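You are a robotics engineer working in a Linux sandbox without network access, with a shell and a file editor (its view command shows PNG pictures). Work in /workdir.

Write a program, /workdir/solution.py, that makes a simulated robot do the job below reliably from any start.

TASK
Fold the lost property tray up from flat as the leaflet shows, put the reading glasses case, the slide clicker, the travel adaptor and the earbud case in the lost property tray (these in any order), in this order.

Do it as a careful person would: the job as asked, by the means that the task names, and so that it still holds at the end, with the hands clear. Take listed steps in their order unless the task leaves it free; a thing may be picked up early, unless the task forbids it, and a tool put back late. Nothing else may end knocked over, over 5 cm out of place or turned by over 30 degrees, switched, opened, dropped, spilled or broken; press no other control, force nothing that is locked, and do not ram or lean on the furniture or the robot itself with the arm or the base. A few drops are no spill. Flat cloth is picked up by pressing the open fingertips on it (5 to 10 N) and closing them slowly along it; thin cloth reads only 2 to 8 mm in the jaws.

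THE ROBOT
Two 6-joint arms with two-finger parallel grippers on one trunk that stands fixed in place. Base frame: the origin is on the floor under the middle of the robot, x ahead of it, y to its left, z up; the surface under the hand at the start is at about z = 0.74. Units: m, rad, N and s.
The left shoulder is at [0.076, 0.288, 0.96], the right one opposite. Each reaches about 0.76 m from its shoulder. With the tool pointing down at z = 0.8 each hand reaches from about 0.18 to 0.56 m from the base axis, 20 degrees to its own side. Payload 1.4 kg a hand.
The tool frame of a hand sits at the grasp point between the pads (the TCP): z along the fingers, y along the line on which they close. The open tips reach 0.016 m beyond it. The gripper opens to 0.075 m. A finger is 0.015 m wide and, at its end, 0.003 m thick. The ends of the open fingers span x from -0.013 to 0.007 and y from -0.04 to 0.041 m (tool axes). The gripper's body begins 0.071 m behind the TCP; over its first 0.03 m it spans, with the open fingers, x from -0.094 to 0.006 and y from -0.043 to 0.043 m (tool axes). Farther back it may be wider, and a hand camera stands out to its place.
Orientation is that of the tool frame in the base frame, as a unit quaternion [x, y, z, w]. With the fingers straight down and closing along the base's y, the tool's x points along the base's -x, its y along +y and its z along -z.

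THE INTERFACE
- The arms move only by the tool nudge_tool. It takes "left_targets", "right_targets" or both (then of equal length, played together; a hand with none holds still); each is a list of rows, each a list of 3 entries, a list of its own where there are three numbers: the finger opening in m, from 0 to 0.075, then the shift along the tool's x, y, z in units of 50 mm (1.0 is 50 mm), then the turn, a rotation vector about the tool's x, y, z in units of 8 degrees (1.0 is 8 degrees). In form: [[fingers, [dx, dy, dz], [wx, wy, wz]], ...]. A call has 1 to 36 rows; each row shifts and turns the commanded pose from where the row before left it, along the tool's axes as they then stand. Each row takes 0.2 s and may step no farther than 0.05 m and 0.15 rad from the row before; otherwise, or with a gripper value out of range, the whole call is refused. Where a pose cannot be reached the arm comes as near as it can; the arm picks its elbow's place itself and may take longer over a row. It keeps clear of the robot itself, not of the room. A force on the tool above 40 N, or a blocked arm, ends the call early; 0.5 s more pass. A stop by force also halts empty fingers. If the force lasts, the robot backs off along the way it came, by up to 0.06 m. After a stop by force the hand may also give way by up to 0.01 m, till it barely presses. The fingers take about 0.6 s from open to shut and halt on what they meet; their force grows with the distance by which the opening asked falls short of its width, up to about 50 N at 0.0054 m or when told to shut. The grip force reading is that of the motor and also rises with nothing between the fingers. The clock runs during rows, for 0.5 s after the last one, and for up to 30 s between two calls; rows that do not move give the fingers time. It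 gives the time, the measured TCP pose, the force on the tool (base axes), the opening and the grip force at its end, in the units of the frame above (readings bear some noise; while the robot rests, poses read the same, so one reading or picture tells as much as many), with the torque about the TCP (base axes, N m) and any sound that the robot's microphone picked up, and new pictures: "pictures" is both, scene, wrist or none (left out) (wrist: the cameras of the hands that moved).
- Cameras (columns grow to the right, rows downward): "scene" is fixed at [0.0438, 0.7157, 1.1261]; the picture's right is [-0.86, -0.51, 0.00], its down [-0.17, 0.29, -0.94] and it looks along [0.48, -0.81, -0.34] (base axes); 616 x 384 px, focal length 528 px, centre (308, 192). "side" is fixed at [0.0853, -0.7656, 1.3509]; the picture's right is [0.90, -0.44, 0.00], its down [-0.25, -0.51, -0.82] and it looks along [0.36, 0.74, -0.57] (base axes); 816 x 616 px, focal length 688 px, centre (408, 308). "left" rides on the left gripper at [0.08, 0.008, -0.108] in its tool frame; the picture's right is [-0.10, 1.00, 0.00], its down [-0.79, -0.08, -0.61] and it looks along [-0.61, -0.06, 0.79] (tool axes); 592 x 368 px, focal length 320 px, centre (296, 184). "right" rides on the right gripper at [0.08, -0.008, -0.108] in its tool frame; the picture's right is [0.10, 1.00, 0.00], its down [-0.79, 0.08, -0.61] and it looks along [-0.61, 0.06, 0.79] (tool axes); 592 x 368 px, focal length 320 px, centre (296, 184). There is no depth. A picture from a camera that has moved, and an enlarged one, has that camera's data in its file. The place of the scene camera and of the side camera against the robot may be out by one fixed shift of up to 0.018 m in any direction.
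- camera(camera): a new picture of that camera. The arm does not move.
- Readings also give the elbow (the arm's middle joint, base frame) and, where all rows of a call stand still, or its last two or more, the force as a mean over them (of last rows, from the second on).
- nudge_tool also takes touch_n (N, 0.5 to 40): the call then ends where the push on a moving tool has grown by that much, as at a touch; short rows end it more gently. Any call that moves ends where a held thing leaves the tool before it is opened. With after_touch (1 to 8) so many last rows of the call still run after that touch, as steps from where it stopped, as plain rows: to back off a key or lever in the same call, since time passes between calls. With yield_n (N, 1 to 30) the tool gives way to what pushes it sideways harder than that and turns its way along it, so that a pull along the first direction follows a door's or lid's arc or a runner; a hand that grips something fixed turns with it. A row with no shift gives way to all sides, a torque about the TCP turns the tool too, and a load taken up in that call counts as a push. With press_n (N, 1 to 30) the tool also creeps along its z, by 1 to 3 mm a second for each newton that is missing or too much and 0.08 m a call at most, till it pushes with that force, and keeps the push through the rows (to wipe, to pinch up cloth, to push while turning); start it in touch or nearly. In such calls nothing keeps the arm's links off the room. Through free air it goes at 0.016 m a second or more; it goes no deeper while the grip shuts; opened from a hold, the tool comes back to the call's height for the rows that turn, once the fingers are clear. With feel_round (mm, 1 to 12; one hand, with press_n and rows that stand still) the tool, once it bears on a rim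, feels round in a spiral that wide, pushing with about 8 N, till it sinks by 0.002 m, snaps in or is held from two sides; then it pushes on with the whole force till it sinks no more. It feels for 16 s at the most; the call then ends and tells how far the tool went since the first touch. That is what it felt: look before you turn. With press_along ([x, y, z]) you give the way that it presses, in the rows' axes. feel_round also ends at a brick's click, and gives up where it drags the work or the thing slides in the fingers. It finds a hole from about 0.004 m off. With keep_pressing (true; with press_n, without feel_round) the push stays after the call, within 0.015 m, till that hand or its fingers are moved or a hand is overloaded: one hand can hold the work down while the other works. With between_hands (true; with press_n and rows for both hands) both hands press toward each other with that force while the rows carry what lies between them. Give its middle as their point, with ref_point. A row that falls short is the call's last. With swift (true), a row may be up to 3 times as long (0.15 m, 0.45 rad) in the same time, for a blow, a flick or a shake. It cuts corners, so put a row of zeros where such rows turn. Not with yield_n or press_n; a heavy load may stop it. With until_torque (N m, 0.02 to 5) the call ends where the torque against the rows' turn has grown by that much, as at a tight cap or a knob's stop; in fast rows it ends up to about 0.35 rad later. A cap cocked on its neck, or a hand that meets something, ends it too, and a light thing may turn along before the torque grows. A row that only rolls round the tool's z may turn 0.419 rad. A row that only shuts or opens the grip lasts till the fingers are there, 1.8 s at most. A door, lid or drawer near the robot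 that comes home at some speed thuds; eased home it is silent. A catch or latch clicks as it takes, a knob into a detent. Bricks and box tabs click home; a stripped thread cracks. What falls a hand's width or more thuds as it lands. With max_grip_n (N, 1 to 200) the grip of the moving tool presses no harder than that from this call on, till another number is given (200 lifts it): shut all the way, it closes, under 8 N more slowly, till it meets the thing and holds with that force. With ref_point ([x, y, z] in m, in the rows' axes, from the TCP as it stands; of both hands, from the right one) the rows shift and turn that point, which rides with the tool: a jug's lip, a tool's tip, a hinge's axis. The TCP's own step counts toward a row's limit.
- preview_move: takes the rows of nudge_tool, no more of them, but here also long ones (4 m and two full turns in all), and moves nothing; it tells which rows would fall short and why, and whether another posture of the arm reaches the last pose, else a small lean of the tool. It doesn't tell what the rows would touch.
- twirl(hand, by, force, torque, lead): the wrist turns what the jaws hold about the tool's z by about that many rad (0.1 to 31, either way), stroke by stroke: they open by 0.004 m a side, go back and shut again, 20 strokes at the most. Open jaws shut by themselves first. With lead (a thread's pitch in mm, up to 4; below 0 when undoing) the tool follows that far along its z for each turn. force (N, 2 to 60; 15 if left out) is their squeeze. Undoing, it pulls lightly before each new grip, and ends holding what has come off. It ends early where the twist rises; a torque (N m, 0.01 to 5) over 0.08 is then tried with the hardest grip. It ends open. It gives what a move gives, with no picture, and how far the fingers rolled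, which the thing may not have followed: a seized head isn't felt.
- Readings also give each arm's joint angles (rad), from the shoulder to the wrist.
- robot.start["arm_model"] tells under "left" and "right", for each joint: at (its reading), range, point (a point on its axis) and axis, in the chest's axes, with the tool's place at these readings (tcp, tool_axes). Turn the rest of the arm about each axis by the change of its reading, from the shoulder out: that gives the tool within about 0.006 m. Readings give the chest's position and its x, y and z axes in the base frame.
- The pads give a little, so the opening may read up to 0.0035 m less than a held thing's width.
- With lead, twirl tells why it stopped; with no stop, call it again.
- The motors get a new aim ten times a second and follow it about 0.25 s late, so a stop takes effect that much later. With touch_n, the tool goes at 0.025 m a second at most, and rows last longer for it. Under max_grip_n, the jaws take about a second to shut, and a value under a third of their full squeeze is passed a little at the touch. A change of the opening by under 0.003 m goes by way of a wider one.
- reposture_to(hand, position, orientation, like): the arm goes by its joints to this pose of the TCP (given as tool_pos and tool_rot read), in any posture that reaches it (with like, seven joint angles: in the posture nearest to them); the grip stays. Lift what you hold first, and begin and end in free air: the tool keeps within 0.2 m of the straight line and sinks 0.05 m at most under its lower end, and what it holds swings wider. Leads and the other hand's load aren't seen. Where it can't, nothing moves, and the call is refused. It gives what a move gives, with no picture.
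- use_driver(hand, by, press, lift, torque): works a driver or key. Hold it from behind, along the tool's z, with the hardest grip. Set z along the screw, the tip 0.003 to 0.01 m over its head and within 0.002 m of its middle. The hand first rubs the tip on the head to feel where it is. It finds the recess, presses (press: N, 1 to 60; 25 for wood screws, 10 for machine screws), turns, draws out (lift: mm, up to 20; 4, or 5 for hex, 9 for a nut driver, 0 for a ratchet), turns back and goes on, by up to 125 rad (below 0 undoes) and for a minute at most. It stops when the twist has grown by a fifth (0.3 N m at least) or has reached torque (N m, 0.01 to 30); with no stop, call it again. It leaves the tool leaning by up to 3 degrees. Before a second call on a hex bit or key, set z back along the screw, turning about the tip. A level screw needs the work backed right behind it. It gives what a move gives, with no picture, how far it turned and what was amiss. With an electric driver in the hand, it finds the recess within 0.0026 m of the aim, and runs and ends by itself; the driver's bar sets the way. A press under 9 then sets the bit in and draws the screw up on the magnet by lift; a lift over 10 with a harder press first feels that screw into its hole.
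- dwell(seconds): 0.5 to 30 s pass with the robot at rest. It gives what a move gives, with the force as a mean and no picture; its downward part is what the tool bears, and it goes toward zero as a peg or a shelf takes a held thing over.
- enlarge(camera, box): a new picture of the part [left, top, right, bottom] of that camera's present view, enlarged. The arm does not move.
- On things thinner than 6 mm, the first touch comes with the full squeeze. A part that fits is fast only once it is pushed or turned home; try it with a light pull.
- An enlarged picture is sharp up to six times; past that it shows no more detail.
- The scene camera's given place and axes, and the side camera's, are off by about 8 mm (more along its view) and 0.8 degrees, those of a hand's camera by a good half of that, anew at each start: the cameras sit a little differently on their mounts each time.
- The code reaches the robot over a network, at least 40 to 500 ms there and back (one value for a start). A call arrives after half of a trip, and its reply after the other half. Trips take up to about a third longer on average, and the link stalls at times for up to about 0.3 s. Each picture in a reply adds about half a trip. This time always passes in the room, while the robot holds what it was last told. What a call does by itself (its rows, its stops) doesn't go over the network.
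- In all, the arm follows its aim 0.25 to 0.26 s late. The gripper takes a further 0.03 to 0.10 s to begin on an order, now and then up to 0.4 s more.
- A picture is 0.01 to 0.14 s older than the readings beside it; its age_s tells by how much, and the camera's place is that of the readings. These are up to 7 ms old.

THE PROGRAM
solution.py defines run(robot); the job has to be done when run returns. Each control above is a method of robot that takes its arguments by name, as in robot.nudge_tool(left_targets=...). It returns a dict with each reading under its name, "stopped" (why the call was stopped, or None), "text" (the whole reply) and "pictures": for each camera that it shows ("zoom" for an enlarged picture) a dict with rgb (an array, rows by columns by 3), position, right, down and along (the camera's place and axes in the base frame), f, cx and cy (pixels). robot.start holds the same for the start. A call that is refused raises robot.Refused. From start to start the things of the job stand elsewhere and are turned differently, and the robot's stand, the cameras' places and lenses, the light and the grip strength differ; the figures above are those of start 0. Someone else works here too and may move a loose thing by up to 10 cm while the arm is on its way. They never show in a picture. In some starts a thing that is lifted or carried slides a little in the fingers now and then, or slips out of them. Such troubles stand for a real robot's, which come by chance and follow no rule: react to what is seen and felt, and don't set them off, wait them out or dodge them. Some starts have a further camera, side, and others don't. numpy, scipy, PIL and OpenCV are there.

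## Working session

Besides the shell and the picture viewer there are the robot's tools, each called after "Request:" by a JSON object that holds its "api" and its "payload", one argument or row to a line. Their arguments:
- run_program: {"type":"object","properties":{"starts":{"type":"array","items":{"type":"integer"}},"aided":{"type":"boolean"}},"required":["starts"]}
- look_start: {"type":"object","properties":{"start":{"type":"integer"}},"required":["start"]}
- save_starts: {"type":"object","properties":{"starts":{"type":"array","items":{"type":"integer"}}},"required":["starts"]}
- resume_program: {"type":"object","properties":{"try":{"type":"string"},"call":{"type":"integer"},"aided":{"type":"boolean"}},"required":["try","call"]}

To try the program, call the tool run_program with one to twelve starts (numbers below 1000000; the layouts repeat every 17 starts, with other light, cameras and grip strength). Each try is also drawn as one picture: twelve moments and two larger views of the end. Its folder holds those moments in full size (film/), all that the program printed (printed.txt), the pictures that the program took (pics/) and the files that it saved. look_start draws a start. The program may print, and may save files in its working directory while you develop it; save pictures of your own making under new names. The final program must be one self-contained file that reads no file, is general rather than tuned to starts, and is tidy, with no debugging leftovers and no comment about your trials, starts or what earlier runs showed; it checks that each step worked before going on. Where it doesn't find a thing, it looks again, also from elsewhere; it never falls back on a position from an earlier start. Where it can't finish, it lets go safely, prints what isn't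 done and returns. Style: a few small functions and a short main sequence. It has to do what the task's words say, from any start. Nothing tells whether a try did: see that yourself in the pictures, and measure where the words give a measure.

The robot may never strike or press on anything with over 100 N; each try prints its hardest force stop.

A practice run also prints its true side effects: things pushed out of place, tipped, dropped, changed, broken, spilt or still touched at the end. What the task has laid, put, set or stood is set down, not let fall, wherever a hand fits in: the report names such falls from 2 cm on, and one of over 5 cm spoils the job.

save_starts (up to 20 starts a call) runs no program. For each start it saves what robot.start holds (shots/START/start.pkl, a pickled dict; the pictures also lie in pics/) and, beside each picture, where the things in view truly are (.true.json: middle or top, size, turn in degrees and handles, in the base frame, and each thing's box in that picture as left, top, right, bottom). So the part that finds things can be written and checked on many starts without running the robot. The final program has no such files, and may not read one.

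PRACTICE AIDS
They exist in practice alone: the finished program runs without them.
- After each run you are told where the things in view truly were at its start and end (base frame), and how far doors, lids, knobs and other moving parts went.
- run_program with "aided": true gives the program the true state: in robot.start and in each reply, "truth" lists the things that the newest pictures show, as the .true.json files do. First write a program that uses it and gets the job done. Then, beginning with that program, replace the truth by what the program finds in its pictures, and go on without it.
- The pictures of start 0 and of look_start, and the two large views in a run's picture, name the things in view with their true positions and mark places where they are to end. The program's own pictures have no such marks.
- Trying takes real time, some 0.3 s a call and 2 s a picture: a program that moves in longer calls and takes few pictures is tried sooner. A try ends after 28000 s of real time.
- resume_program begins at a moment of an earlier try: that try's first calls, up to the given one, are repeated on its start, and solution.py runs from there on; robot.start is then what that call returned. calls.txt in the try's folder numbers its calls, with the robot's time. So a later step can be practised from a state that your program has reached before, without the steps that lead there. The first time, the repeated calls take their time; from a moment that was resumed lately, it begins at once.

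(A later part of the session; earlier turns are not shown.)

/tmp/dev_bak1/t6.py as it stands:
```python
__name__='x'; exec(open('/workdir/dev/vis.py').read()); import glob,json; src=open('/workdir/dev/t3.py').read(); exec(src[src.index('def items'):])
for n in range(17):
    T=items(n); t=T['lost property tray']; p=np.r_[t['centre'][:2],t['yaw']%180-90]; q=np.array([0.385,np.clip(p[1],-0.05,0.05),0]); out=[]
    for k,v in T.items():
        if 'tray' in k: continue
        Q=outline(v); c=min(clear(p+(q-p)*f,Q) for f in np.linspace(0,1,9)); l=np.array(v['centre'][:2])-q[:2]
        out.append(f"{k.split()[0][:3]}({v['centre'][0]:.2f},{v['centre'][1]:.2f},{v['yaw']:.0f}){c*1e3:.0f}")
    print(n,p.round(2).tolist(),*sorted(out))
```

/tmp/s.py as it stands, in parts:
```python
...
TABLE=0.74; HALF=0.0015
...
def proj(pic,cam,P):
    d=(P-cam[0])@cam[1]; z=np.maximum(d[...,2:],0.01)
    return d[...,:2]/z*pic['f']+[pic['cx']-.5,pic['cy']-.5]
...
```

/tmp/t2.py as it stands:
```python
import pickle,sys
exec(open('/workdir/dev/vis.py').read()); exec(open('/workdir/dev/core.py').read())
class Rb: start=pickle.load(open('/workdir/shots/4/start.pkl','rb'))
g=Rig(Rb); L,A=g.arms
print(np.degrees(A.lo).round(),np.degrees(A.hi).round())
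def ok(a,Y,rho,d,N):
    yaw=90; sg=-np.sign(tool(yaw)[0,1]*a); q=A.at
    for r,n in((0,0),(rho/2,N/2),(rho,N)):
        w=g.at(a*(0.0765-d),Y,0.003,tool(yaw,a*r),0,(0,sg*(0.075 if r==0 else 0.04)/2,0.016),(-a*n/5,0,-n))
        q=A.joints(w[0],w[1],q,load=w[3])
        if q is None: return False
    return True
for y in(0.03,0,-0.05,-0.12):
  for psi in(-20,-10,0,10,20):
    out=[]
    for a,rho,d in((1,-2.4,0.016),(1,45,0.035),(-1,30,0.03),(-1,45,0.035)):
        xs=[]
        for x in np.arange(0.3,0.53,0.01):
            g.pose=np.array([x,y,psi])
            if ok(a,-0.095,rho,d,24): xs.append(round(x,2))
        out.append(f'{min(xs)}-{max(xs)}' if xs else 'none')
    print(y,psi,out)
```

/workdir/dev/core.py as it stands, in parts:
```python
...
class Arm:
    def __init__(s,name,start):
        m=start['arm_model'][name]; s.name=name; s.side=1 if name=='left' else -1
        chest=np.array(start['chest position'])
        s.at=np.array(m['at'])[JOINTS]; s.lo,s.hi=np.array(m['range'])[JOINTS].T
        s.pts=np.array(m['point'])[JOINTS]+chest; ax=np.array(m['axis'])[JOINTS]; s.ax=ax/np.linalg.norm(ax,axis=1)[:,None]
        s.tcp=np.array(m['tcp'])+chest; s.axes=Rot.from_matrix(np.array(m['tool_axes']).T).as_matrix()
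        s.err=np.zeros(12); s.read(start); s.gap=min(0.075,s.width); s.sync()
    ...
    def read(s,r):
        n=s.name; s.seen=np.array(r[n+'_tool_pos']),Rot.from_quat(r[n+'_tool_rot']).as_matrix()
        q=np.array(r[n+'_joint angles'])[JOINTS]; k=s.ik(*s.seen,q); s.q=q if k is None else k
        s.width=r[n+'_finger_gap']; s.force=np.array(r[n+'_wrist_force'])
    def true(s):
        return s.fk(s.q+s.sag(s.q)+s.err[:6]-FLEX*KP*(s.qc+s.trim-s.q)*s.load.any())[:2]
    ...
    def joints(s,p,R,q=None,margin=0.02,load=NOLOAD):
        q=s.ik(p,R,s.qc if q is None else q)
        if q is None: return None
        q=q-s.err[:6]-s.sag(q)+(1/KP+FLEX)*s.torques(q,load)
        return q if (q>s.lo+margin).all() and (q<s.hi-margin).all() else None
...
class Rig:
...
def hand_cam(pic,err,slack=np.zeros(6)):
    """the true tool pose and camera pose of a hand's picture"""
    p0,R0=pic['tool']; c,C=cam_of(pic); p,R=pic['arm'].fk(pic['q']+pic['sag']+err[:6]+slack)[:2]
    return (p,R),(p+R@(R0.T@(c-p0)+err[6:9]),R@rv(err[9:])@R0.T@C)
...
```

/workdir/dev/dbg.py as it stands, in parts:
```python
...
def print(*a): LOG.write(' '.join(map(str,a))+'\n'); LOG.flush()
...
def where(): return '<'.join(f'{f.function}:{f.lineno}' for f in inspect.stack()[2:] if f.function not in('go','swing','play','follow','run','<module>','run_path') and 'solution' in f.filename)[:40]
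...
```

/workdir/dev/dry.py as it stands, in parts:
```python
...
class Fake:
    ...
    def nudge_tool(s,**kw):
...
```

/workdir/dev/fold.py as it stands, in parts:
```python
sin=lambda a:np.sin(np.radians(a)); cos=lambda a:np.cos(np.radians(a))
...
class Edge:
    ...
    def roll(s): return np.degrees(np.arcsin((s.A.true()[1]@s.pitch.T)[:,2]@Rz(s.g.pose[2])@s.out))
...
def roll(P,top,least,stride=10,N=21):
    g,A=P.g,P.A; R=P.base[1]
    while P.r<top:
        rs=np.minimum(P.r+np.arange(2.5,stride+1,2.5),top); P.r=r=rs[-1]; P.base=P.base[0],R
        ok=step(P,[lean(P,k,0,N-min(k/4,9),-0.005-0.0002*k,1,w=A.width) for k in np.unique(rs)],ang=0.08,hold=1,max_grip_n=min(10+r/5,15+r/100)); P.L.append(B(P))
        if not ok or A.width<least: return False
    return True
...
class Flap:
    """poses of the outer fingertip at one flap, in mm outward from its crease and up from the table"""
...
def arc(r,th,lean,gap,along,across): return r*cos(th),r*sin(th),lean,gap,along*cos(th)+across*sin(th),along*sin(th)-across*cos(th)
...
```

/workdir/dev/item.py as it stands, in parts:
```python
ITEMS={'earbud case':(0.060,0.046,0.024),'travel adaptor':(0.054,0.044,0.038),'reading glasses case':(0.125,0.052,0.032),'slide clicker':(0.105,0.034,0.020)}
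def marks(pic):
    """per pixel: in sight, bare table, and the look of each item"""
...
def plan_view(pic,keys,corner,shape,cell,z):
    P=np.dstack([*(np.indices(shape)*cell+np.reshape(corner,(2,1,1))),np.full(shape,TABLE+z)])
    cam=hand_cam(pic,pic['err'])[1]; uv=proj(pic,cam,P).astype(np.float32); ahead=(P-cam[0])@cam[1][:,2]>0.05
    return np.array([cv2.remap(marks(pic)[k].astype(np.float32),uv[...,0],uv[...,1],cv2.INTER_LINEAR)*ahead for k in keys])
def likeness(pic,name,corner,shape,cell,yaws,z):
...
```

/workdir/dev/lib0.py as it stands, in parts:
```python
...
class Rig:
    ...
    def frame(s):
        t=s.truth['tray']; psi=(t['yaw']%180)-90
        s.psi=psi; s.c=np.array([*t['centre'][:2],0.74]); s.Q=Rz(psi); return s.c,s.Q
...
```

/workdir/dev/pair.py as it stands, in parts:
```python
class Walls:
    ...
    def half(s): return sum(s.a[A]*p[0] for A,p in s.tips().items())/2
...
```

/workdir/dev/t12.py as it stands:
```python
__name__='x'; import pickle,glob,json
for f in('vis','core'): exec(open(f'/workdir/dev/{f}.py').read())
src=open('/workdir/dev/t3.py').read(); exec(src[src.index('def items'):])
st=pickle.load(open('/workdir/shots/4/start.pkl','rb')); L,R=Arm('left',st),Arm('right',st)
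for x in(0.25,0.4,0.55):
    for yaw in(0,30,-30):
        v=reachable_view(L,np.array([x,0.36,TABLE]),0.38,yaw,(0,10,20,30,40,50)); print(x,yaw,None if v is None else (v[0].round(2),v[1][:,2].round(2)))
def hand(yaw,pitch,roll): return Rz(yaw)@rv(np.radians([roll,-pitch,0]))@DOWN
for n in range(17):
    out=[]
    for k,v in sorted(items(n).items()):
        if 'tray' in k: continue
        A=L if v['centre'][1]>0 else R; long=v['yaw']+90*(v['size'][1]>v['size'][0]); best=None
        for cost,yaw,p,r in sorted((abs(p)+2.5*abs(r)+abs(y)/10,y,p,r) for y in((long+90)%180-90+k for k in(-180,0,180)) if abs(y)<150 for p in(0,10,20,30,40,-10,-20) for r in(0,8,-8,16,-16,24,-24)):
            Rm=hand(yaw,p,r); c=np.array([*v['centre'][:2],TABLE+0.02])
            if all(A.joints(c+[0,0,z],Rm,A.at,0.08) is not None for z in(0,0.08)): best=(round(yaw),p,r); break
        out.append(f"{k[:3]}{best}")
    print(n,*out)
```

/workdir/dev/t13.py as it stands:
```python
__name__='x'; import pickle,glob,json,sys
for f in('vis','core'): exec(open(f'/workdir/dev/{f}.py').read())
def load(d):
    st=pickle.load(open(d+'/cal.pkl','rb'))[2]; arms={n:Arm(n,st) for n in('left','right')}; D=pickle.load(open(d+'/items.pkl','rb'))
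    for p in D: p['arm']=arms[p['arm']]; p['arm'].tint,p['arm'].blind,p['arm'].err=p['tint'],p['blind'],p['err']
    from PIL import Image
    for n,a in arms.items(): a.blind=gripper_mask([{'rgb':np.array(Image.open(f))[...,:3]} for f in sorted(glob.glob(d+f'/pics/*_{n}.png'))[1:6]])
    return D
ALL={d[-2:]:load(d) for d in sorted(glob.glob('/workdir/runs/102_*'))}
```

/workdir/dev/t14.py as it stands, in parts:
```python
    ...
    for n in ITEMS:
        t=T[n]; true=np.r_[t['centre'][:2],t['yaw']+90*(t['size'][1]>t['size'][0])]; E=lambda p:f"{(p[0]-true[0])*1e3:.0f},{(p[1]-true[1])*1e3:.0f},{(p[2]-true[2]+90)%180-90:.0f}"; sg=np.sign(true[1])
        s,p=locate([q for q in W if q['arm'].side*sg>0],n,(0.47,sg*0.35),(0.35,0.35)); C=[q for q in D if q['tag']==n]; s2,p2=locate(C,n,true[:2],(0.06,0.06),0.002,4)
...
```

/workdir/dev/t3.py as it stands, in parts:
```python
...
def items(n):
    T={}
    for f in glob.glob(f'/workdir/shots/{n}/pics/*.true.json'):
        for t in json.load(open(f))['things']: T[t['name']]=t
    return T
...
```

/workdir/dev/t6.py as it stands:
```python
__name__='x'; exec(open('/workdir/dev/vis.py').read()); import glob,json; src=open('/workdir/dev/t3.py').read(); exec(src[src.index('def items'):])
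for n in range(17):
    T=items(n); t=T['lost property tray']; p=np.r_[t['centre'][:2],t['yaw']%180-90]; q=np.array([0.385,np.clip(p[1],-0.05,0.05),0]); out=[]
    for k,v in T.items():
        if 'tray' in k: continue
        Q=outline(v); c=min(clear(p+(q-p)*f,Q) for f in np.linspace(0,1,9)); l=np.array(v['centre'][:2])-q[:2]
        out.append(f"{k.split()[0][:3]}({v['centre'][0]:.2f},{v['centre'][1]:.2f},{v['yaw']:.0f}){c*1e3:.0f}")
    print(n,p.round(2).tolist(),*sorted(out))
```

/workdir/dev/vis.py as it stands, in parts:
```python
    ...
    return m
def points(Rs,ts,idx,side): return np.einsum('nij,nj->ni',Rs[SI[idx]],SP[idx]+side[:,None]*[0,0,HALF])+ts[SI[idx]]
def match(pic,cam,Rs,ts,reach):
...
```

```bash
cd /workdir; cat > dev/t15.py <<'E'
exec(open('/workdir/dev/t13.py').read()); sin=lambda a:np.sin(np.radians(a)); cos=lambda a:np.cos(np.radians(a)); exec(open('/workdir/dev/item.py').read())
ims=[]
for k,D in ALL.items():
    W=[p for p in D if p['tag']=='wide']; corner=(0.05,-0.8); shape=(180,320); cell=0.005
    P=np.dstack([*(np.indices(shape)*cell+np.reshape(corner,(2,1,1))),np.full(shape,TABLE)]); acc=np.zeros(shape+(3,)); n=np.zeros(shape); tb=np.zeros(shape)
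    for p in W:
        cam=hand_cam(p,p['err'])[1]; uv=proj(p,cam,P).astype(np.float32); seen,t=plan_view(p,('seen','table'),corner,shape,cell,0)
        acc+=cv2.remap(p['rgb'],uv[...,0],uv[...,1],cv2.INTER_LINEAR)*seen[...,None]; n+=seen; tb+=t
    a=(acc/np.maximum(n,1e-3)[...,None]).astype(np.uint8); b=np.dstack([tb/np.maximum(n,1e-3)*255,tb/np.maximum(n,1e-3)*255,(n>0)*128]).astype(np.uint8)
    ims.append(np.hstack([a[::-1,::-1],b[::-1,::-1]]))
cv2.imwrite('/workdir/dev/m1.png',np.vstack([np.hstack(ims[i:i+2]) for i in range(0,8,2)])[...,::-1])
E
python3 dev/t15.py; python3 dev/t12.py | tail -17; python3 dev/t6.py
```

```text
0 ear(-13, 0, 0) rea(-31, 0, 0) sli(42, 40, -8) tra(41, 0, 0)
1 ear(-43, 10, 0) rea(74, 0, 0) sli(-1, 0, 0) tra(29, 0, 0)
2 ear(49, 0, 0) rea(36, 0, 0) sli(33, 10, 0) tra(34, 0, 0)
3 ear(-68, 0, 0) rea(-117, 0, 0) sli(24, 0, 0) tra(-43, 0, 0)
4 ear(23, 0, 0) rea(36, 0, 0) sli(30, 0, 0) tra(-12, 0, 0)
5 ear(-16, 0, 0) rea(-23, 0, 0) sli(-58, 0, 0) tra(81, 0, 0)
6 ear(48, 0, 0) rea(20, 20, 0) sli(-95, 0, 8) tra(3, 0, 0)
7 ear(-16, 0, 0) rea(0, 20, 0) sli(47, 0, 0) tra(-52, 0, 0)
8 ear(34, 0, 0) rea(57, 0, 0) sli(7, 10, 0) tra(-31, 0, 0)
9 ear(92, 0, 0) rea(55, 0, 0) sli(2, 0, 0) tra(71, 0, 0)
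10 ear(51, 0, 0) rea(-101, -10, 16) sli(-42, 0, 0) tra(-68, 0, 0)
11 ear(58, 0, 0) rea(-85, 0, 0) sli(74, 0, 0) tra(-69, 0, 0)
12 ear(-34, 0, 0) rea(38, 10, 0) sli(77, 0, 0) tra(-59, 0, 0)
13 ear(41, 20, 0) rea(18, 10, 0) sli(-13, 0, 0) tra(19, 0, 0)
14 ear(-8, 0, 0) rea(-48, 0, 0) sli(-37, 0, 0) tra(4, 0, 0)
15 ear(50, 0, 0) rea(26, 30, 0) sli(26, 0, 0) tra(16, 0, 0)
16 ear(82, 0, 0) rea(-81, 0, 0) sli(14, 10, 0) tra(-39, 0, 0)
0 [0.44, -0.13, -10.0] ear(0.32,0.28,-13)64 rea(0.51,0.19,59)7 sli(0.69,-0.33,-48)110 tra(0.38,-0.40,-49)9
1 [0.39, -0.07, 19.0] ear(0.56,0.30,137)136 rea(0.35,0.26,164)11 sli(0.45,-0.34,89)9 tra(0.39,-0.46,119)107
2 [0.32, 0.03, -22.0] ear(0.24,0.23,-131)0 rea(0.38,0.40,-54)67 sli(0.53,-0.23,-57)42 tra(0.41,-0.38,124)128
3 [0.38, -0.02, 17.0] ear(0.29,0.28,-68)39 rea(0.57,0.29,-27)71 sli(0.44,-0.31,-66)25 tra(0.34,-0.36,-133)66
4 [0.4, -0.0, 7.0] ear(0.29,0.31,23)59 rea(0.44,0.33,-54)35 sli(0.43,-0.48,120)207 tra(0.31,-0.35,-102)92
5 [0.52, -0.03, -21.0] ear(0.36,0.22,-16)-24 rea(0.49,0.34,-113)67 sli(0.53,-0.33,32)14 tra(0.38,-0.29,-9)-4
6 [0.43, 0.12, -20.0] ear(0.33,0.38,48)43 rea(0.57,0.42,-70)43 sli(0.60,-0.18,-5)79 tra(0.46,-0.31,-87)98
7 [0.38, -0.05, 14.0] ear(0.22,0.22,-16)25 rea(0.58,0.21,-90)48 sli(0.36,-0.38,137)43 tra(0.31,-0.50,-142)175
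8 [0.41, -0.04, -17.0] ear(0.32,0.35,34)117 rea(0.44,0.47,-33)198 sli(0.55,-0.24,-83)0 tra(0.30,-0.33,-121)36
9 [0.34, 0.12, 15.0] ear(0.25,0.46,92)75 rea(0.37,0.54,-35)105 sli(0.34,-0.37,92)168 tra(0.50,-0.25,161)48
10 [0.41, -0.13, -6.0] ear(0.41,0.22,-129)-6 rea(0.66,0.29,169)152 sli(0.44,-0.42,-132)7 tra(0.34,-0.48,-158)82
11 [0.37, 0.01, 16.0] ear(0.22,0.30,58)47 rea(0.39,0.39,-175)74 sli(0.33,-0.40,-16)109 tra(0.24,-0.32,21)86
12 [0.48, -0.04, 1.0] ear(0.40,0.29,146)64 rea(0.54,0.36,128)111 sli(0.39,-0.47,-13)133 tra(0.44,-0.35,31)36
13 [0.4, -0.04, -9.0] ear(0.57,0.22,41)49 rea(0.55,0.39,-72)155 sli(0.45,-0.44,-103)128 tra(0.39,-0.33,-71)20
14 [0.35, -0.08, -2.0] ear(0.22,0.34,172)139 rea(0.43,0.28,42)31 sli(0.26,-0.42,-127)76 tra(0.33,-0.53,-86)180
15 [0.45, -0.06, 23.0] ear(0.47,0.30,50)79 rea(0.62,0.31,116)136 sli(0.52,-0.47,116)145 tra(0.44,-0.36,-74)28
16 [0.33, 0.04, -2.0] ear(0.24,0.39,-98)83 rea(0.37,0.38,9)37 sli(0.57,-0.26,104)84 tra(0.30,-0.32,51)87
```

View /workdir/dev/m1.png

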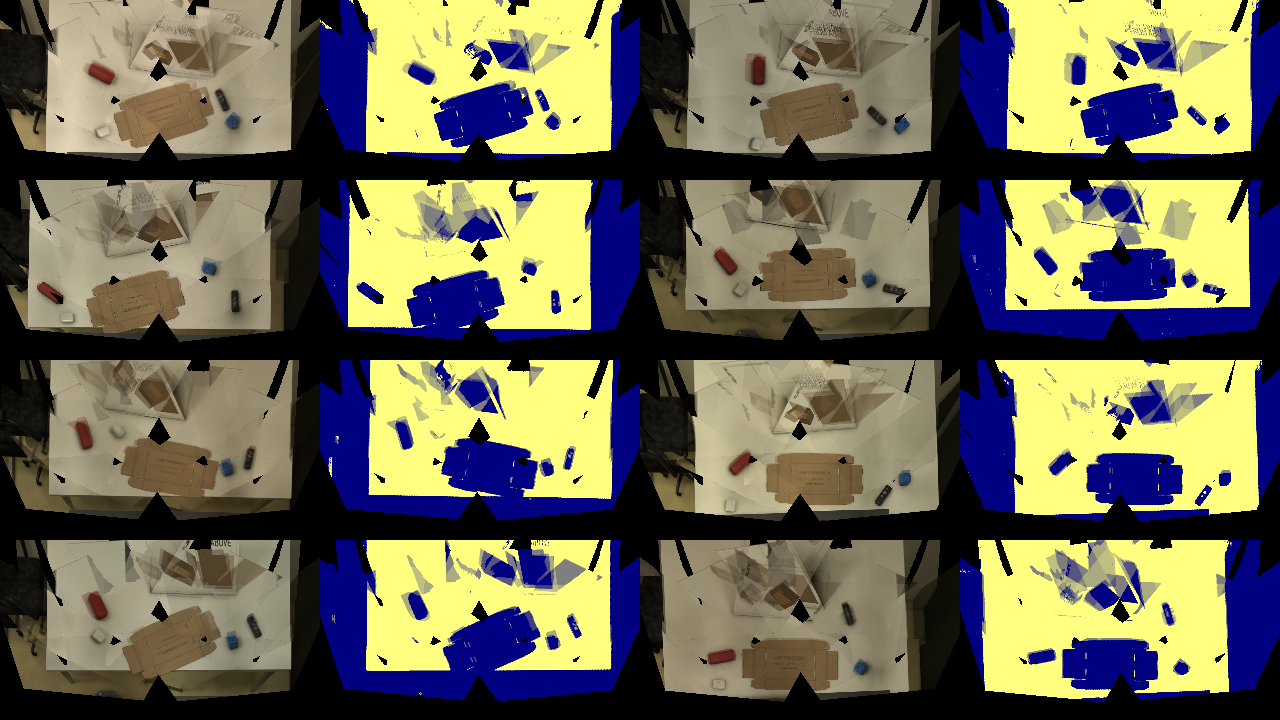

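```bash
cd /workdir; grep -h "^CAL" runs/10[0-2]*/log.txt | awk '{print $(NF-4),$(NF-3),$(NF-2),$(NF-1),$NF}' | tr '\n' ';'; echo; grep -h "^look" runs/10[1-2]*/log.txt | awk '{print $2}' | sort -n | awk '{a[NR]=$1} END{print NR,a[1],a[int(NR/2)],a[int(NR*.9)],a[int(NR*.97)],a[NR]}'; grep -h "SEARCH" runs/10[1-2]*/log.txt | tr '\n' ';'; echo; grep -h "FINAL" runs/102*/log.txt | cut -c1-200; grep -h -B1 -A12 "^CKPT cal" runs/102_start31/log.txt | cut -c1-150
cat > dev/t16.py <<'E'
__name__='x'; import pickle,glob,json
for f in('vis','core'): exec(open(f'/workdir/dev/{f}.py').read())
exec(open('/workdir/dev/fold.py').read())
class Rb: start=pickle.load(open('/workdir/shots/4/start.pkl','rb'))
g=Rig(Rb); 
class H: g=g
for a in(1,-1):
  for x in(0.395,0.42,0.445):
    for y in(0.04,0.0):
        g.pose=np.array([x,y,0]); A=g.left if a>0 else g.right; E=Flap(H,A,(-0.0765*a,0.03*A.side),(a,0),[],28 if a>0 else 20); out=[]
        for th in(0,10,16,24,32,40,47,54):
            ok=[l for l in range(-10,50,2) if (lambda w:A.joints(w[0],w[1],A.at,0.04,w[3]))(E(*arc(204,th,l,65,7,1.5))) is not None]; out.append(max(ok,default=None))
        print(a,x,y,out)
T=json.load(open(glob.glob('/workdir/shots/0/pics/*side.true.json')[0])); print([(t['name'],t.get('centre'),t.get('size'),t.get('yaw')) for t in T['things'] if 'tray' not in t['name']], [k for k in T])
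E
python3 dev/t16.py
```

```text
1553 1665 0.16 [2, 2];1559 1682 0.22 [2, 2];1494 1732 0.22 [2, 2];1468 1639 0.19 [2, 2];1467 1624 0.2 [2, 2];1447 1649 0.2 [2, 2];1430 1613 0.21 [2, 2];1356 1717 0.18 [2, 2];1475 1666 0.2 [2, 2];1456 1651 0.19 [2, 2];1361 1645 0.21 [2, 2];1565 1704 0.2 [2, 2];1387 1610 0.16 [2, 2];1487 1690 0.2 [2, 2];1411 1679 0.18 [2, 2];1543 1704 0.2 [2, 2];
106 0.016 0.029 0.042 0.052 0.06
SEARCH 0.105 0.105;SEARCH 0.114 0.115;SEARCH 0.107 0.107;SEARCH 0.09 0.085;SEARCH 41793.0 0.558;SEARCH 0.217 0.05;SEARCH 0.089 0.047;
FINAL F=85.2 N=87.0 eFL=89.6 eFR=89.6 eNL=89.6 eNR=89.6 iL=87.6 iR=91.1 oL=89.5 oR=89.4 tL=91.6 tR=88.1 | tray 2,1,1 1 tilt 0 664.8
FINAL F=87.4 N=88.1 eFL=89.6 eFR=89.6 eNL=89.6 eNR=89.6 iL=85.9 iR=87.9 oL=89.5 oR=89.5 tL=93.3 tR=91.3 | tray -5,-0,1 1 tilt 0 695.4
FINAL F=86.3 N=86.0 eFL=89.6 eFR=89.6 eNL=89.6 eNR=89.6 iL=94.2 iR=89.6 oL=89.5 oR=89.4 tL=85.0 tR=89.7 | tray -2,4,1 1 tilt 0 684.2
FINAL F=72.7 N=9.9 eFL=-0.7 eFR=-0.7 | tray -510,-804,-669 24 tilt 162 539.2
FINAL F=83.9 N=13.2 eFL=-16.5 eFR=-16.4 iR=-0.3 | tray -10,1,2 2 tilt 0 469.6
FINAL F=87.7 N=87.7 eFL=89.6 eFR=89.6 eNL=89.6 eNR=89.6 iL=91.0 iR=85.4 oL=89.4 oR=89.5 tL=88.3 tR=93.8 | tray -4,-8,1 -1 tilt 0 814.7
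FINAL F=22.4 N=6.4 eNL=1.3 oL=0.3 | tray 10,1,1 -0 tilt 0 332.8
FINAL F=86.9 N=90.2 eFL=89.6 eFR=89.6 eNL=89.6 eNR=89.6 iL=88.3 iR=87.9 oL=89.5 oR=89.5 tL=91.0 tR=91.3 | tray 3,-2,1 -2 tilt 0 647.6
CAL [ 0.3514 -0.0802 -0.481 ] 1487 1690 0.2 [2, 2]
CKPT cal 29
drag [ 0.395 -0.04   0.   ] [ 0.397 -0.042  0.187]
 in (209,-1,3) g65 b(0,-0) 0 0 | y-2 -1
 16 (201,48,4) g65 b(0,-0) 13 3 | y-5 -1
 32 (180,101,3) g65 b(0,-0) 29 4 | y-13 -1
STOP the arm was blocked (f lever:619<start_walls:628 [[0, 1, 20], [10, -1, 0]] row 6 (left 
 54 (126,127,8) g65 b(0,-0) 8 1 | y1 -1
F=0.9 N=10.1 oL=0.7 oR=0.6 | tray -0,-11,1 -1 tilt 0
look 0.029 [ 0.399 -0.046  0.312] [8, -1]  tray -2,-7,1 -
 in (212,2,3) g65 b(0,-0) 0 10 | y1 -1
 16 (203,46,2) g65 b(0,-0) 10 23 | y-0 -1
 32 (182,92,1) g65 b(0,-0) 23 27 | y-5 -1
 54 (117,155,3) g65 b(0,-0) 49 26 | y-27 -1
1 0.395 0.04 [16, 14, 14, 14, 14, 14, 14, 14]
1 0.395 0.0 [14, 14, 12, 12, 12, 12, 14, 14]
1 0.42 0.04 [12, 10, 10, 10, 10, 10, 10, 12]
1 0.42 0.0 [10, 8, 8, 8, 8, 10, 10, 12]
1 0.445 0.04 [6, 6, 6, 6, 6, 6, 8, 8]
1 0.445 0.0 [4, 4, 4, 4, 4, 6, 6, 8]
-1 0.395 0.04 [48, 48, 48, 48, 48, 48, 48, 48]
-1 0.395 0.0 [48, 48, 48, 48, 48, 48, 48, 48]
-1 0.42 0.04 [48, 48, 48, 48, 48, 48, 48, 48]
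-1 0.42 0.0 [48, 48, 48, 48, 48, 48, 48, 48]
-1 0.445 0.04 [48, 48, 48, 48, 48, 48, 48, 48]
-1 0.445 0.0 [48, 48, 48, 48, 48, 48, 48, 48]
[('reading glasses case', [0.513, 0.19, 0.756], [0.052, 0.125, 0.032], 59.0), ('slide clicker', [0.685, -0.329, 0.75], [0.034, 0.105, 0.02], -48.0), ('travel adaptor', [0.379, -0.402, 0.759], [0.044, 0.054, 0.038], -49.0), ('earbud case', [0.32, 0.279, 0.752], [0.06, 0.046, 0.024], -13.0)] ['time_s', 'things']
```

```bash
mkdir -p /workdir/final; cd /workdir; cat > dev/t17.py <<'E'
exec(open('/workdir/dev/t13.py').read()); sin=lambda a:np.sin(np.radians(a)); cos=lambda a:np.cos(np.radians(a)); exec(open('/workdir/dev/item.py').read()); import time
def locate2(pics,name,middle,half,cell=0.003,turn=10):
    pad=0.1; corner=np.subtract(middle,half)-pad; shape=tuple((2*(np.array(half)+pad)/cell).astype(int)); n=int(pad/cell); yaws=range(-90,90,turn)
    k=int(ITEMS[name][0]/cell); total=0; w=0
    for pic in pics:
        total=total+np.array([cv2.dilate(s,np.ones((3,3))) for s in likeness(pic,name,corner,shape,cell,yaws,0)]); w=w+cv2.blur(plan_view(pic,('seen',),corner,shape,cell,0.015)[0],(k,k))
    S=(total/np.maximum(w,1))[:,n:-n,n:-n]; y,i,j=np.unravel_index(S.argmax(),S.shape)
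    return S.max(),np.r_[corner+cell*(np.array([i,j])+n),yaws[y]]
for k,D in ALL.items():
    T=D[-1]['truth']; W=[p for p in D if p['tag']=='wide']; out=[]
    for n in ITEMS:
        t=T[n]; true=np.r_[t['centre'][:2],t['yaw']+90*(t['size'][1]>t['size'][0])]; E=lambda p:f"{(p[0]-true[0])*1e3:.0f},{(p[1]-true[1])*1e3:.0f},{(p[2]-true[2]+90)%180-90:.0f}"; sg=np.sign(true[1])
        s,p=locate2([q for q in W if q['arm'].side*sg>0],n,(0.47,sg*0.35),(0.3,0.3))
        s0,p0=locate2([q for q in W if q['arm'].side*sg<0],n,(0.47,-sg*0.35),(0.3,0.3))
        out.append(f"{n[:3]} {s:.2f}({E(p)}) no{s0:.2f}"+(f"({p0[0]:.2f},{p0[1]:.2f})" if s0>0.1 else ''))
    print(k,' | '.join(out))
q=[q for q in ALL['29'] if q['tag']=='reading glasses case'][0]; m=marks(q); w=[p for p in ALL['29'] if p['tag']=='wide'][1]
cv2.imwrite('/workdir/dev/m1.png',np.hstack([q['rgb'][...,::-1],np.dstack([m['table'],m['seen'],m['reading glasses case']])*200]).astype(np.uint8))
E
python3 dev/t17.py
```

```text
20 ear 0.55(0,6,-2) no0.15(0.26,-0.37) | tra 0.75(-1,-3,3) no-0.47 | rea 0.78(-7,0,-3) no-0.46 | sli 0.63(-5,-6,-4) no0.04
24 ear 0.24(-6,-2,6) no0.16(0.42,-0.54) | tra 0.24(2,-4,2) no-0.47 | rea 0.88(1,-1,0) no-0.45 | sli 0.63(-4,-5,-7) no-0.18
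26 ear 0.53(-4,-4,8) no0.13(0.42,-0.52) | tra 0.79(-1,-2,-1) no-0.47 | rea 0.23(4,-0,-5) no-0.45 | sli 0.61(-13,-8,-2) no-0.17
29 ear 0.42(-7,1,-6) no0.15(0.42,-0.55) | tra 0.69(-0,1,-1) no-0.47 | rea 0.90(-5,8,2) no-0.45 | sli 0.54(-3,-1,3) no-0.28
30 ear 0.16(17,-16,-1) no0.13(0.42,-0.55) | tra 0.61(6,-5,1) no-0.47 | rea 0.89(12,-7,2) no-0.45 | sli 0.68(-3,-6,3) no-0.14
31 ear 0.87(-10,8,-2) no0.16(0.21,-0.59) | tra 0.51(13,3,-4) no-0.47 | rea 0.75(-9,14,-2) no-0.45 | sli 0.28(13,5,-3) no0.00
32 ear 0.35(-10,5,0) no0.11(0.47,-0.43) | tra 0.70(-5,0,4) no-0.47 | rea 0.92(-16,5,-6) no-0.50 | sli 0.70(-9,-3,-6) no-0.34
33 ear 0.99(-25,11,-2) no0.18(0.29,-0.39) | tra 0.73(4,6,-1) no-0.47 | rea 0.83(-18,11,1) no-0.45 | sli 0.74(-4,11,6) no-0.40
```

View /workdir/dev/m1.png

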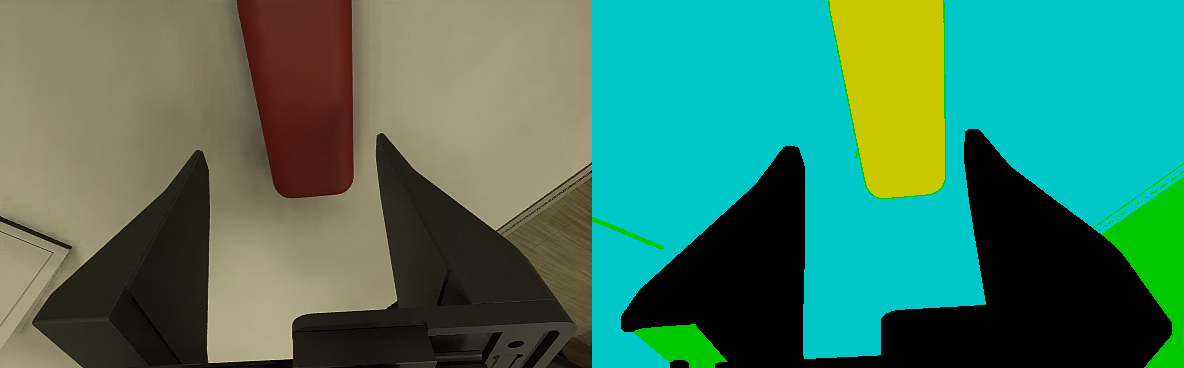

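```bash
cd /workdir; ls final; grep -h -i "leaflet" -r runs/102_start20/*.txt | head -5 | cut -c1-300; python3 - <<'E'
import json,glob
for f in glob.glob('/workdir/shots/0/pics/*.true.json'):
    print(f,[t['name'] for t in json.load(open(f))['things'] if 'tray' not in t['name']])
E
sed -n 1,28p dev/t3.py | cut -c1-200 | grep -n "def \|leaf"; grep -l leaf dev/*.py
```

```text
/workdir/shots/0/pics/000_side.true.json ['reading glasses case', 'slide clicker', 'travel adaptor', 'earbud case']
/workdir/shots/0/pics/000_scene.true.json ['reading glasses case', 'slide clicker', 'travel adaptor', 'earbud case']
/workdir/shots/0/pics/000_right.true.json ['reading glasses case', 'slide clicker', 'travel adaptor', 'earbud case']
/workdir/shots/0/pics/000_left.true.json ['reading glasses case', 'slide clicker', 'travel adaptor', 'earbud case']
8:def items(n):
13:def outline(t):
17:def clear(pose,Q):
```

```bash
cd /workdir; cat > final/a_see.py <<'E'
"""Folds the lost property tray up from its flat blank and sets the four lost things down in it.

Tray frame: X across the tray (away from the robot), Y along it (to the left), z up from the table.
A pose on the table is (x, y, turn) in the base frame. Lengths are in metres unless said otherwise,
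angles in degrees, joint angles in radians. `a` picks a long wall (+1 far, -1 near) and `side` an end
or a hand (+1 left, -1 right).
"""
from collections import namedtuple

import cv2
import numpy as np
from scipy.ndimage import map_coordinates
from scipy.spatial.transform import Rotation

TABLE = 0.74
HALF_CARD = 0.0015
FLOOR_X, FLOOR_Y, WALL = 0.0765, 0.1233, 0.0528
NEAR, FAR = ('wall', -1), ('wall', 1)
OPEN = 0.075
UP = np.array([0.0, 0.0, 1.0])
TIP = np.array([0.0, 0.0, 0.016])
DOWN = np.diag([-1.0, 1.0, -1.0])

# Length, width and height, and the place in the tray, where each thing lies with its length along Y.
Item = namedtuple('Item', 'size slot')
ITEMS = {
    'reading glasses case': Item((0.125, 0.052, 0.032), (-0.036, 0.040)),
    'slide clicker': Item((0.105, 0.034, 0.020), (0.044, -0.050)),
    'earbud case': Item((0.060, 0.046, 0.024), (0.033, 0.057)),
    'travel adaptor': Item((0.054, 0.044, 0.038), (-0.024, -0.067)),
}


class Failed(Exception):
    """A step could not be done."""


def sin(angle):
    return np.sin(np.radians(angle))


def cos(angle):
    return np.cos(np.radians(angle))


def rot(vector):
    return cv2.Rodrigues(np.array(vector, float))[0]


def rot_y(angle):
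    return rot([0, np.radians(angle), 0])


def rot_z(angle):
    return rot([0, 0, np.radians(angle)])


def rotvec(matrix):
    return Rotation.from_matrix(matrix).as_rotvec()


def norm(vector):
    return np.linalg.norm(vector)


# ---------------------------------------------------------------- the blank

Panel = namedtuple('Panel', 'parent hinge axis outline')


def tray_panels():
    """The panels of the flat blank, each hinged to its parent."""
    def panel(parent, hinge, axis, corners, flip=(1, 1)):
        outline = np.array(corners) * flip / 1000
        if cv2.contourArea(outline.astype(np.float32), True) < 0:
            outline = outline[::-1]
        return Panel(parent, np.array([*hinge, 0]) / 1000, np.array(axis, float),
                     np.c_[outline, np.zeros(len(outline))])

    def mirrored(half):
        return half + [(-x, y) for x, y in half[::-1]]

    floor = mirrored([(76.5, -123.3), (76.5, 123.3)])
    wall = [(76.5, -120), (129.3, -120), (129.3, 120), (76.5, 120)]
    outer = mirrored([(77.5, 123.3), (77.5, 176.3)])
    top = mirrored([(73.5, 176.3), (73.3, 183)])
    inner = mirrored([(73.3, 183), (70.2, 233), (55, 233), (54, 236), (28, 236), (27, 233)])
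    ear = [(79.5, 120), (127.5, 120), (123.7, 167), (111, 191.3), (82.8, 191.3), (79.5, 188)]
    panels = {'floor': panel(None, (0, 0), (0, 0, 1), floor)}
    for s in (1, -1):
        panels['wall', s] = panel('floor', (76.5 * s, 0), (0, -s, 0), wall, (s, 1))
        panels['outer', s] = panel('floor', (0, 123.3 * s), (s, 0, 0), outer, (1, s))
        panels['top', s] = panel(('outer', s), (0, 176.3 * s), (s, 0, 0), top, (1, s))
        panels['inner', s] = panel(('top', s), (0, 183 * s), (s, 0, 0), inner, (1, s))
        for side in (1, -1):
            panels['ear', s, side] = panel(('wall', s), (0, 119.9 * side), (side, 0, 0), ear, (s, side))
    return panels


def edge_samples(panels, step=0.005):
    """Panel number, place, direction and outward normal of points on the edges; the four slots last."""
    rows = []
    for i, panel in enumerate(panels.values()):
        for p, q in zip(panel.outline, np.roll(panel.outline, -1, 0)):
            n, t = int(norm(q - p) / step), (q - p) / norm(q - p)
            rows += [[i, *(p + (k + 0.5) / n * (q - p)), *t, t[1], -t[0], 0] for k in range(n)]
    rows += [[0, 0.0402 * a, 0.1165 * side, 0, 1, 0, 0, 0, 1, 0] for a in (1, -1) for side in (1, -1)]
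    rows = np.array(rows)
    return rows[:, 0].astype(int), rows[:, 1:4], rows[:, 4:7], rows[:, 7:10]


PANELS = tray_panels()
CREASES = list(PANELS)[1:]
EDGE_PANEL, EDGE_POINT, EDGE_ALONG, EDGE_OUT = edge_samples(PANELS)


def tray_shape(pose, folds):
    """Axes and origin of every panel, given the tray's pose and the angles of its creases."""
    frames = {'floor': (rot_z(pose[2]), np.array([pose[0], pose[1], TABLE + HALF_CARD]))}
    for name in CREASES:
        parent, hinge, axis, _ = PANELS[name]
        axes, origin = frames[parent]
        fold = rot(axis * np.radians(folds.get(name, 0)))
        frames[name] = axes @ fold, origin + axes @ (hinge - fold @ hinge)
    return tuple(np.array(part) for part in zip(*frames.values()))


def outlines(shape, lift=0.0):
    return [(panel.outline + lift * UP) @ axes.T + origin for panel, axes, origin in zip(PANELS.values(), *shape)]


def edge_points(shape, index, face):
    """Edge samples in the base frame, on the upper (+1) or lower (-1) face of the card."""
    axes, origins = (part[EDGE_PANEL[index]] for part in shape)
    return np.einsum('nij,nj->ni', axes, EDGE_POINT[index] + np.outer(face, HALF_CARD * UP)) + origins


# ---------------------------------------------------------------- seeing the tray

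def camera_of(pic):
    return np.array(pic['position']), np.array([pic['right'], pic['down'], pic['along']]).T


def depth(cam, points):
    return (points - cam[0]) @ cam[1][:, 2]


def project(pic, cam, points):
    d = (points - cam[0]) @ cam[1]
    return d[..., :2] / np.maximum(d[..., 2:], 0.01) * pic['f'] + [pic['cx'] - 0.5, pic['cy'] - 0.5]


def pixels(image, uv, order=0, **options):
    return map_coordinates(image, np.moveaxis(uv, -1, 0)[::-1], order=order, **options)


def table_view(pic, cam, images, points):
    """The images as they appear on a grid of points in the room."""
    uv, ahead = project(pic, cam, points).astype(np.float32), depth(cam, points) > 0.05
    return [cv2.remap(np.float32(image), uv[..., 0], uv[..., 1], cv2.INTER_LINEAR) * ahead for image in images]


def table_grid(corner, shape, cell, height=0.0):
    x, y = np.indices(shape) * cell
    return np.dstack([x + corner[0], y + corner[1], np.full(shape, TABLE + height)])


def grow(mask, size):
    return cv2.dilate(mask.astype(np.uint8), np.ones((size, size), np.uint8)) > 0


def tints(rgb):
    """Log ratios red to green and green to blue, and brightness."""
    image = cv2.GaussianBlur(rgb.astype(np.float32), (0, 0), 0.7) + 3
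    log = np.log(image)
    return log[..., 0] - log[..., 1], log[..., 1] - log[..., 2], image.max(2)


def lightness(rgb):
    return np.log(rgb.astype(np.float32).sum(2) + 30)


CARD_TINT = np.array([0.16, 0.22])
Classes = namedtuple('Classes', 'card ground light red')


def classify(pic):
    """Which pixels are card and which are background."""
    if 'classes' not in pic:
        red, green, value = tints(pic['rgb'])
        learnt = pic['arm'].tint if 'arm' in pic else None
        if learnt is None:
            pale = (value > 90) & (red + green < 0.42) & (red + green > 0.05)
            cast = (np.median(red[pale]), np.median(green[pale])) if pale.sum() > 2000 else (0.05, 0.2)
            tint, low = CARD_TINT + cast, -0.08
        else:
            tint, low = learnt, -0.05
        red, green = red - tint[0], green - tint[1]
        card = (red > low) & (red < 0.18) & (red + green > -0.18) & (green > -0.14) & (value > 42)
        ground = ~card & (red < low) & (value > 62)
        if learnt is not None:
            ground = (ground | (value < 42)) & ~pic['arm'].blind
        pic['classes'] = Classes(card, ground, lightness(pic['rgb']), red)
    return pic['classes']


def silhouette(pic, cam, shape, first=0):
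    mask = np.zeros(pic['rgb'].shape[:2], np.uint8)
    for lift in (-HALF_CARD, 0, HALF_CARD):
        for outline in outlines(shape, lift)[first:]:
            corners = np.clip(project(pic, cam, outline) * 16, -3e5, 3e5)
            cv2.fillPoly(mask, [corners.round().astype(np.int32)], 1, shift=4)
    return mask


def visible_edges(pic, cam, shape):
    """The edge samples on the model's silhouette: index, face, pixel and outward normal."""
    index = np.arange(len(EDGE_PANEL))
    upper, lower, middle = (edge_points(shape, index, np.full(len(index), face)) for face in (1, -1, 0))
    along, out = (project(pic, cam, middle + 0.002 * np.einsum('nij,nj->ni', shape[0][EDGE_PANEL], way))
                  - project(pic, cam, middle) for way in (EDGE_ALONG, EDGE_OUT))
    normal = np.c_[along[:, 1], -along[:, 0]] / (np.linalg.norm(along, axis=1)[:, None] + 1e-9)
    normal *= np.sign((normal * out).sum(1))[:, None]
    upper, lower = project(pic, cam, upper), project(pic, cam, lower)
    face = np.sign(((upper - lower) * normal).sum(1))
    uv = np.where(face[:, None] > 0, upper, lower)
    covered = silhouette(pic, cam, shape)
    free = (uv > 2).all(1) & (uv < np.array(covered.shape[::-1]) - 3).all(1) & (depth(cam, middle) > 0.04)
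    for distance in (2.5, 5):
        free &= pixels(covered, uv + distance * normal) == 0
    return index[free], face[free], uv[free], normal[free]


def match_edges(pic, cam, shape, reach):
    """Where the picture has the silhouette's samples, sought up to `reach` pixels along their normals."""
    classes = classify(pic)
    index, face, uv, normal = visible_edges(pic, cam, shape)
    w = max(3, reach // 3)
    steps = np.arange(-reach - w - 3, reach + w + 3)
    line = uv[:, None] + steps[None, :, None] * normal[:, None]
    card, ground = (np.cumsum(pixels(np.float32(mask), line), 1) for mask in classes[:2])
    j = np.arange(w + 3, len(steps) - w - 3)
    inside, outside = (card[:, j - 2] - card[:, j - 2 - w]) / w, (ground[:, j + w] - ground[:, j]) / w
    both = np.minimum(inside, outside)
    best = (both + 0.2 * (inside + outside) - (ground[:, j] - ground[:, j - 2]) / 8
            - 0.15 * np.abs(steps[j]) / reach).argmax(1)
    good = both[np.arange(len(index)), best] > 0.6
    fine = steps[j[best]][:, None] + np.arange(-3, 3.6, 0.5)
    light = pixels(classes.light, uv[:, None] + fine[..., None] * normal[:, None], 1, mode='nearest')
    slope = np.maximum(np.diff(light, axis=1) * np.sign(light[:, -1:] - light[:, :1] + 0.1), 0) ** 3 + 1e-12
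    shift = (slope * (fine[:, 1:] - 0.25)).sum(1) / slope.sum(1)
    return index[good], face[good], (uv + shift[:, None] * normal)[good], normal[good]


def soft_mask(corners, size):
    mask = cv2.fillPoly(np.zeros(4 * size[::-1], np.float32), [((corners + 0.375) * 4).round().astype(np.int32)], 1)
    return cv2.resize(mask, None, fx=0.25, fy=0.25, interpolation=cv2.INTER_AREA)


def match_slots(pic, cam, shape, reach):
    """Where the picture has the slots in the tray's floor."""
    classes, hidden, r = classify(pic), silhouette(pic, cam, shape, 1), min(reach + 2, 20)
    signs = np.array([(1, 1, 1), (-1, 1, 1), (-1, -1, 1), (1, -1, 1)])
    for i in range(len(EDGE_PANEL) - 4, len(EDGE_PANEL)):
        inner, outer = (project(pic, cam, (EDGE_POINT[i] + signs * (x, y, HALF_CARD)) @ shape[0][0].T + shape[1][0])
                        for x, y in ((0.0157, 0.0022), (0.021, 0.0045)))
        low, high = np.floor(outer.min(0)).astype(int), np.ceil(outer.max(0)).astype(int) + 1
        if (low < r).any() or (high + r > hidden.shape[::-1]).any() or pixels(hidden, inner).any():
            continue
        slot = soft_mask(inner - low, high - low)
        if slot.sum() < 20:
            continue
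        ring = soft_mask(outer - low, high - low) - slot
        slot, ring, part = slot / slot.sum(), ring / ring.sum(), np.s_[low[1] - r:high[1] + r, low[0] - r:high[0] + r]
        score = cv2.matchTemplate(np.float32(np.clip(-classes.red[part], 0, 0.16)), slot - ring, cv2.TM_CCORR)
        score *= cv2.matchTemplate(np.float32(classes.card[part]), ring, cv2.TM_CCORR) > 0.6
        if score.max() >= 0.04:
            peak = np.maximum(score - 0.85 * score.max(), 0)
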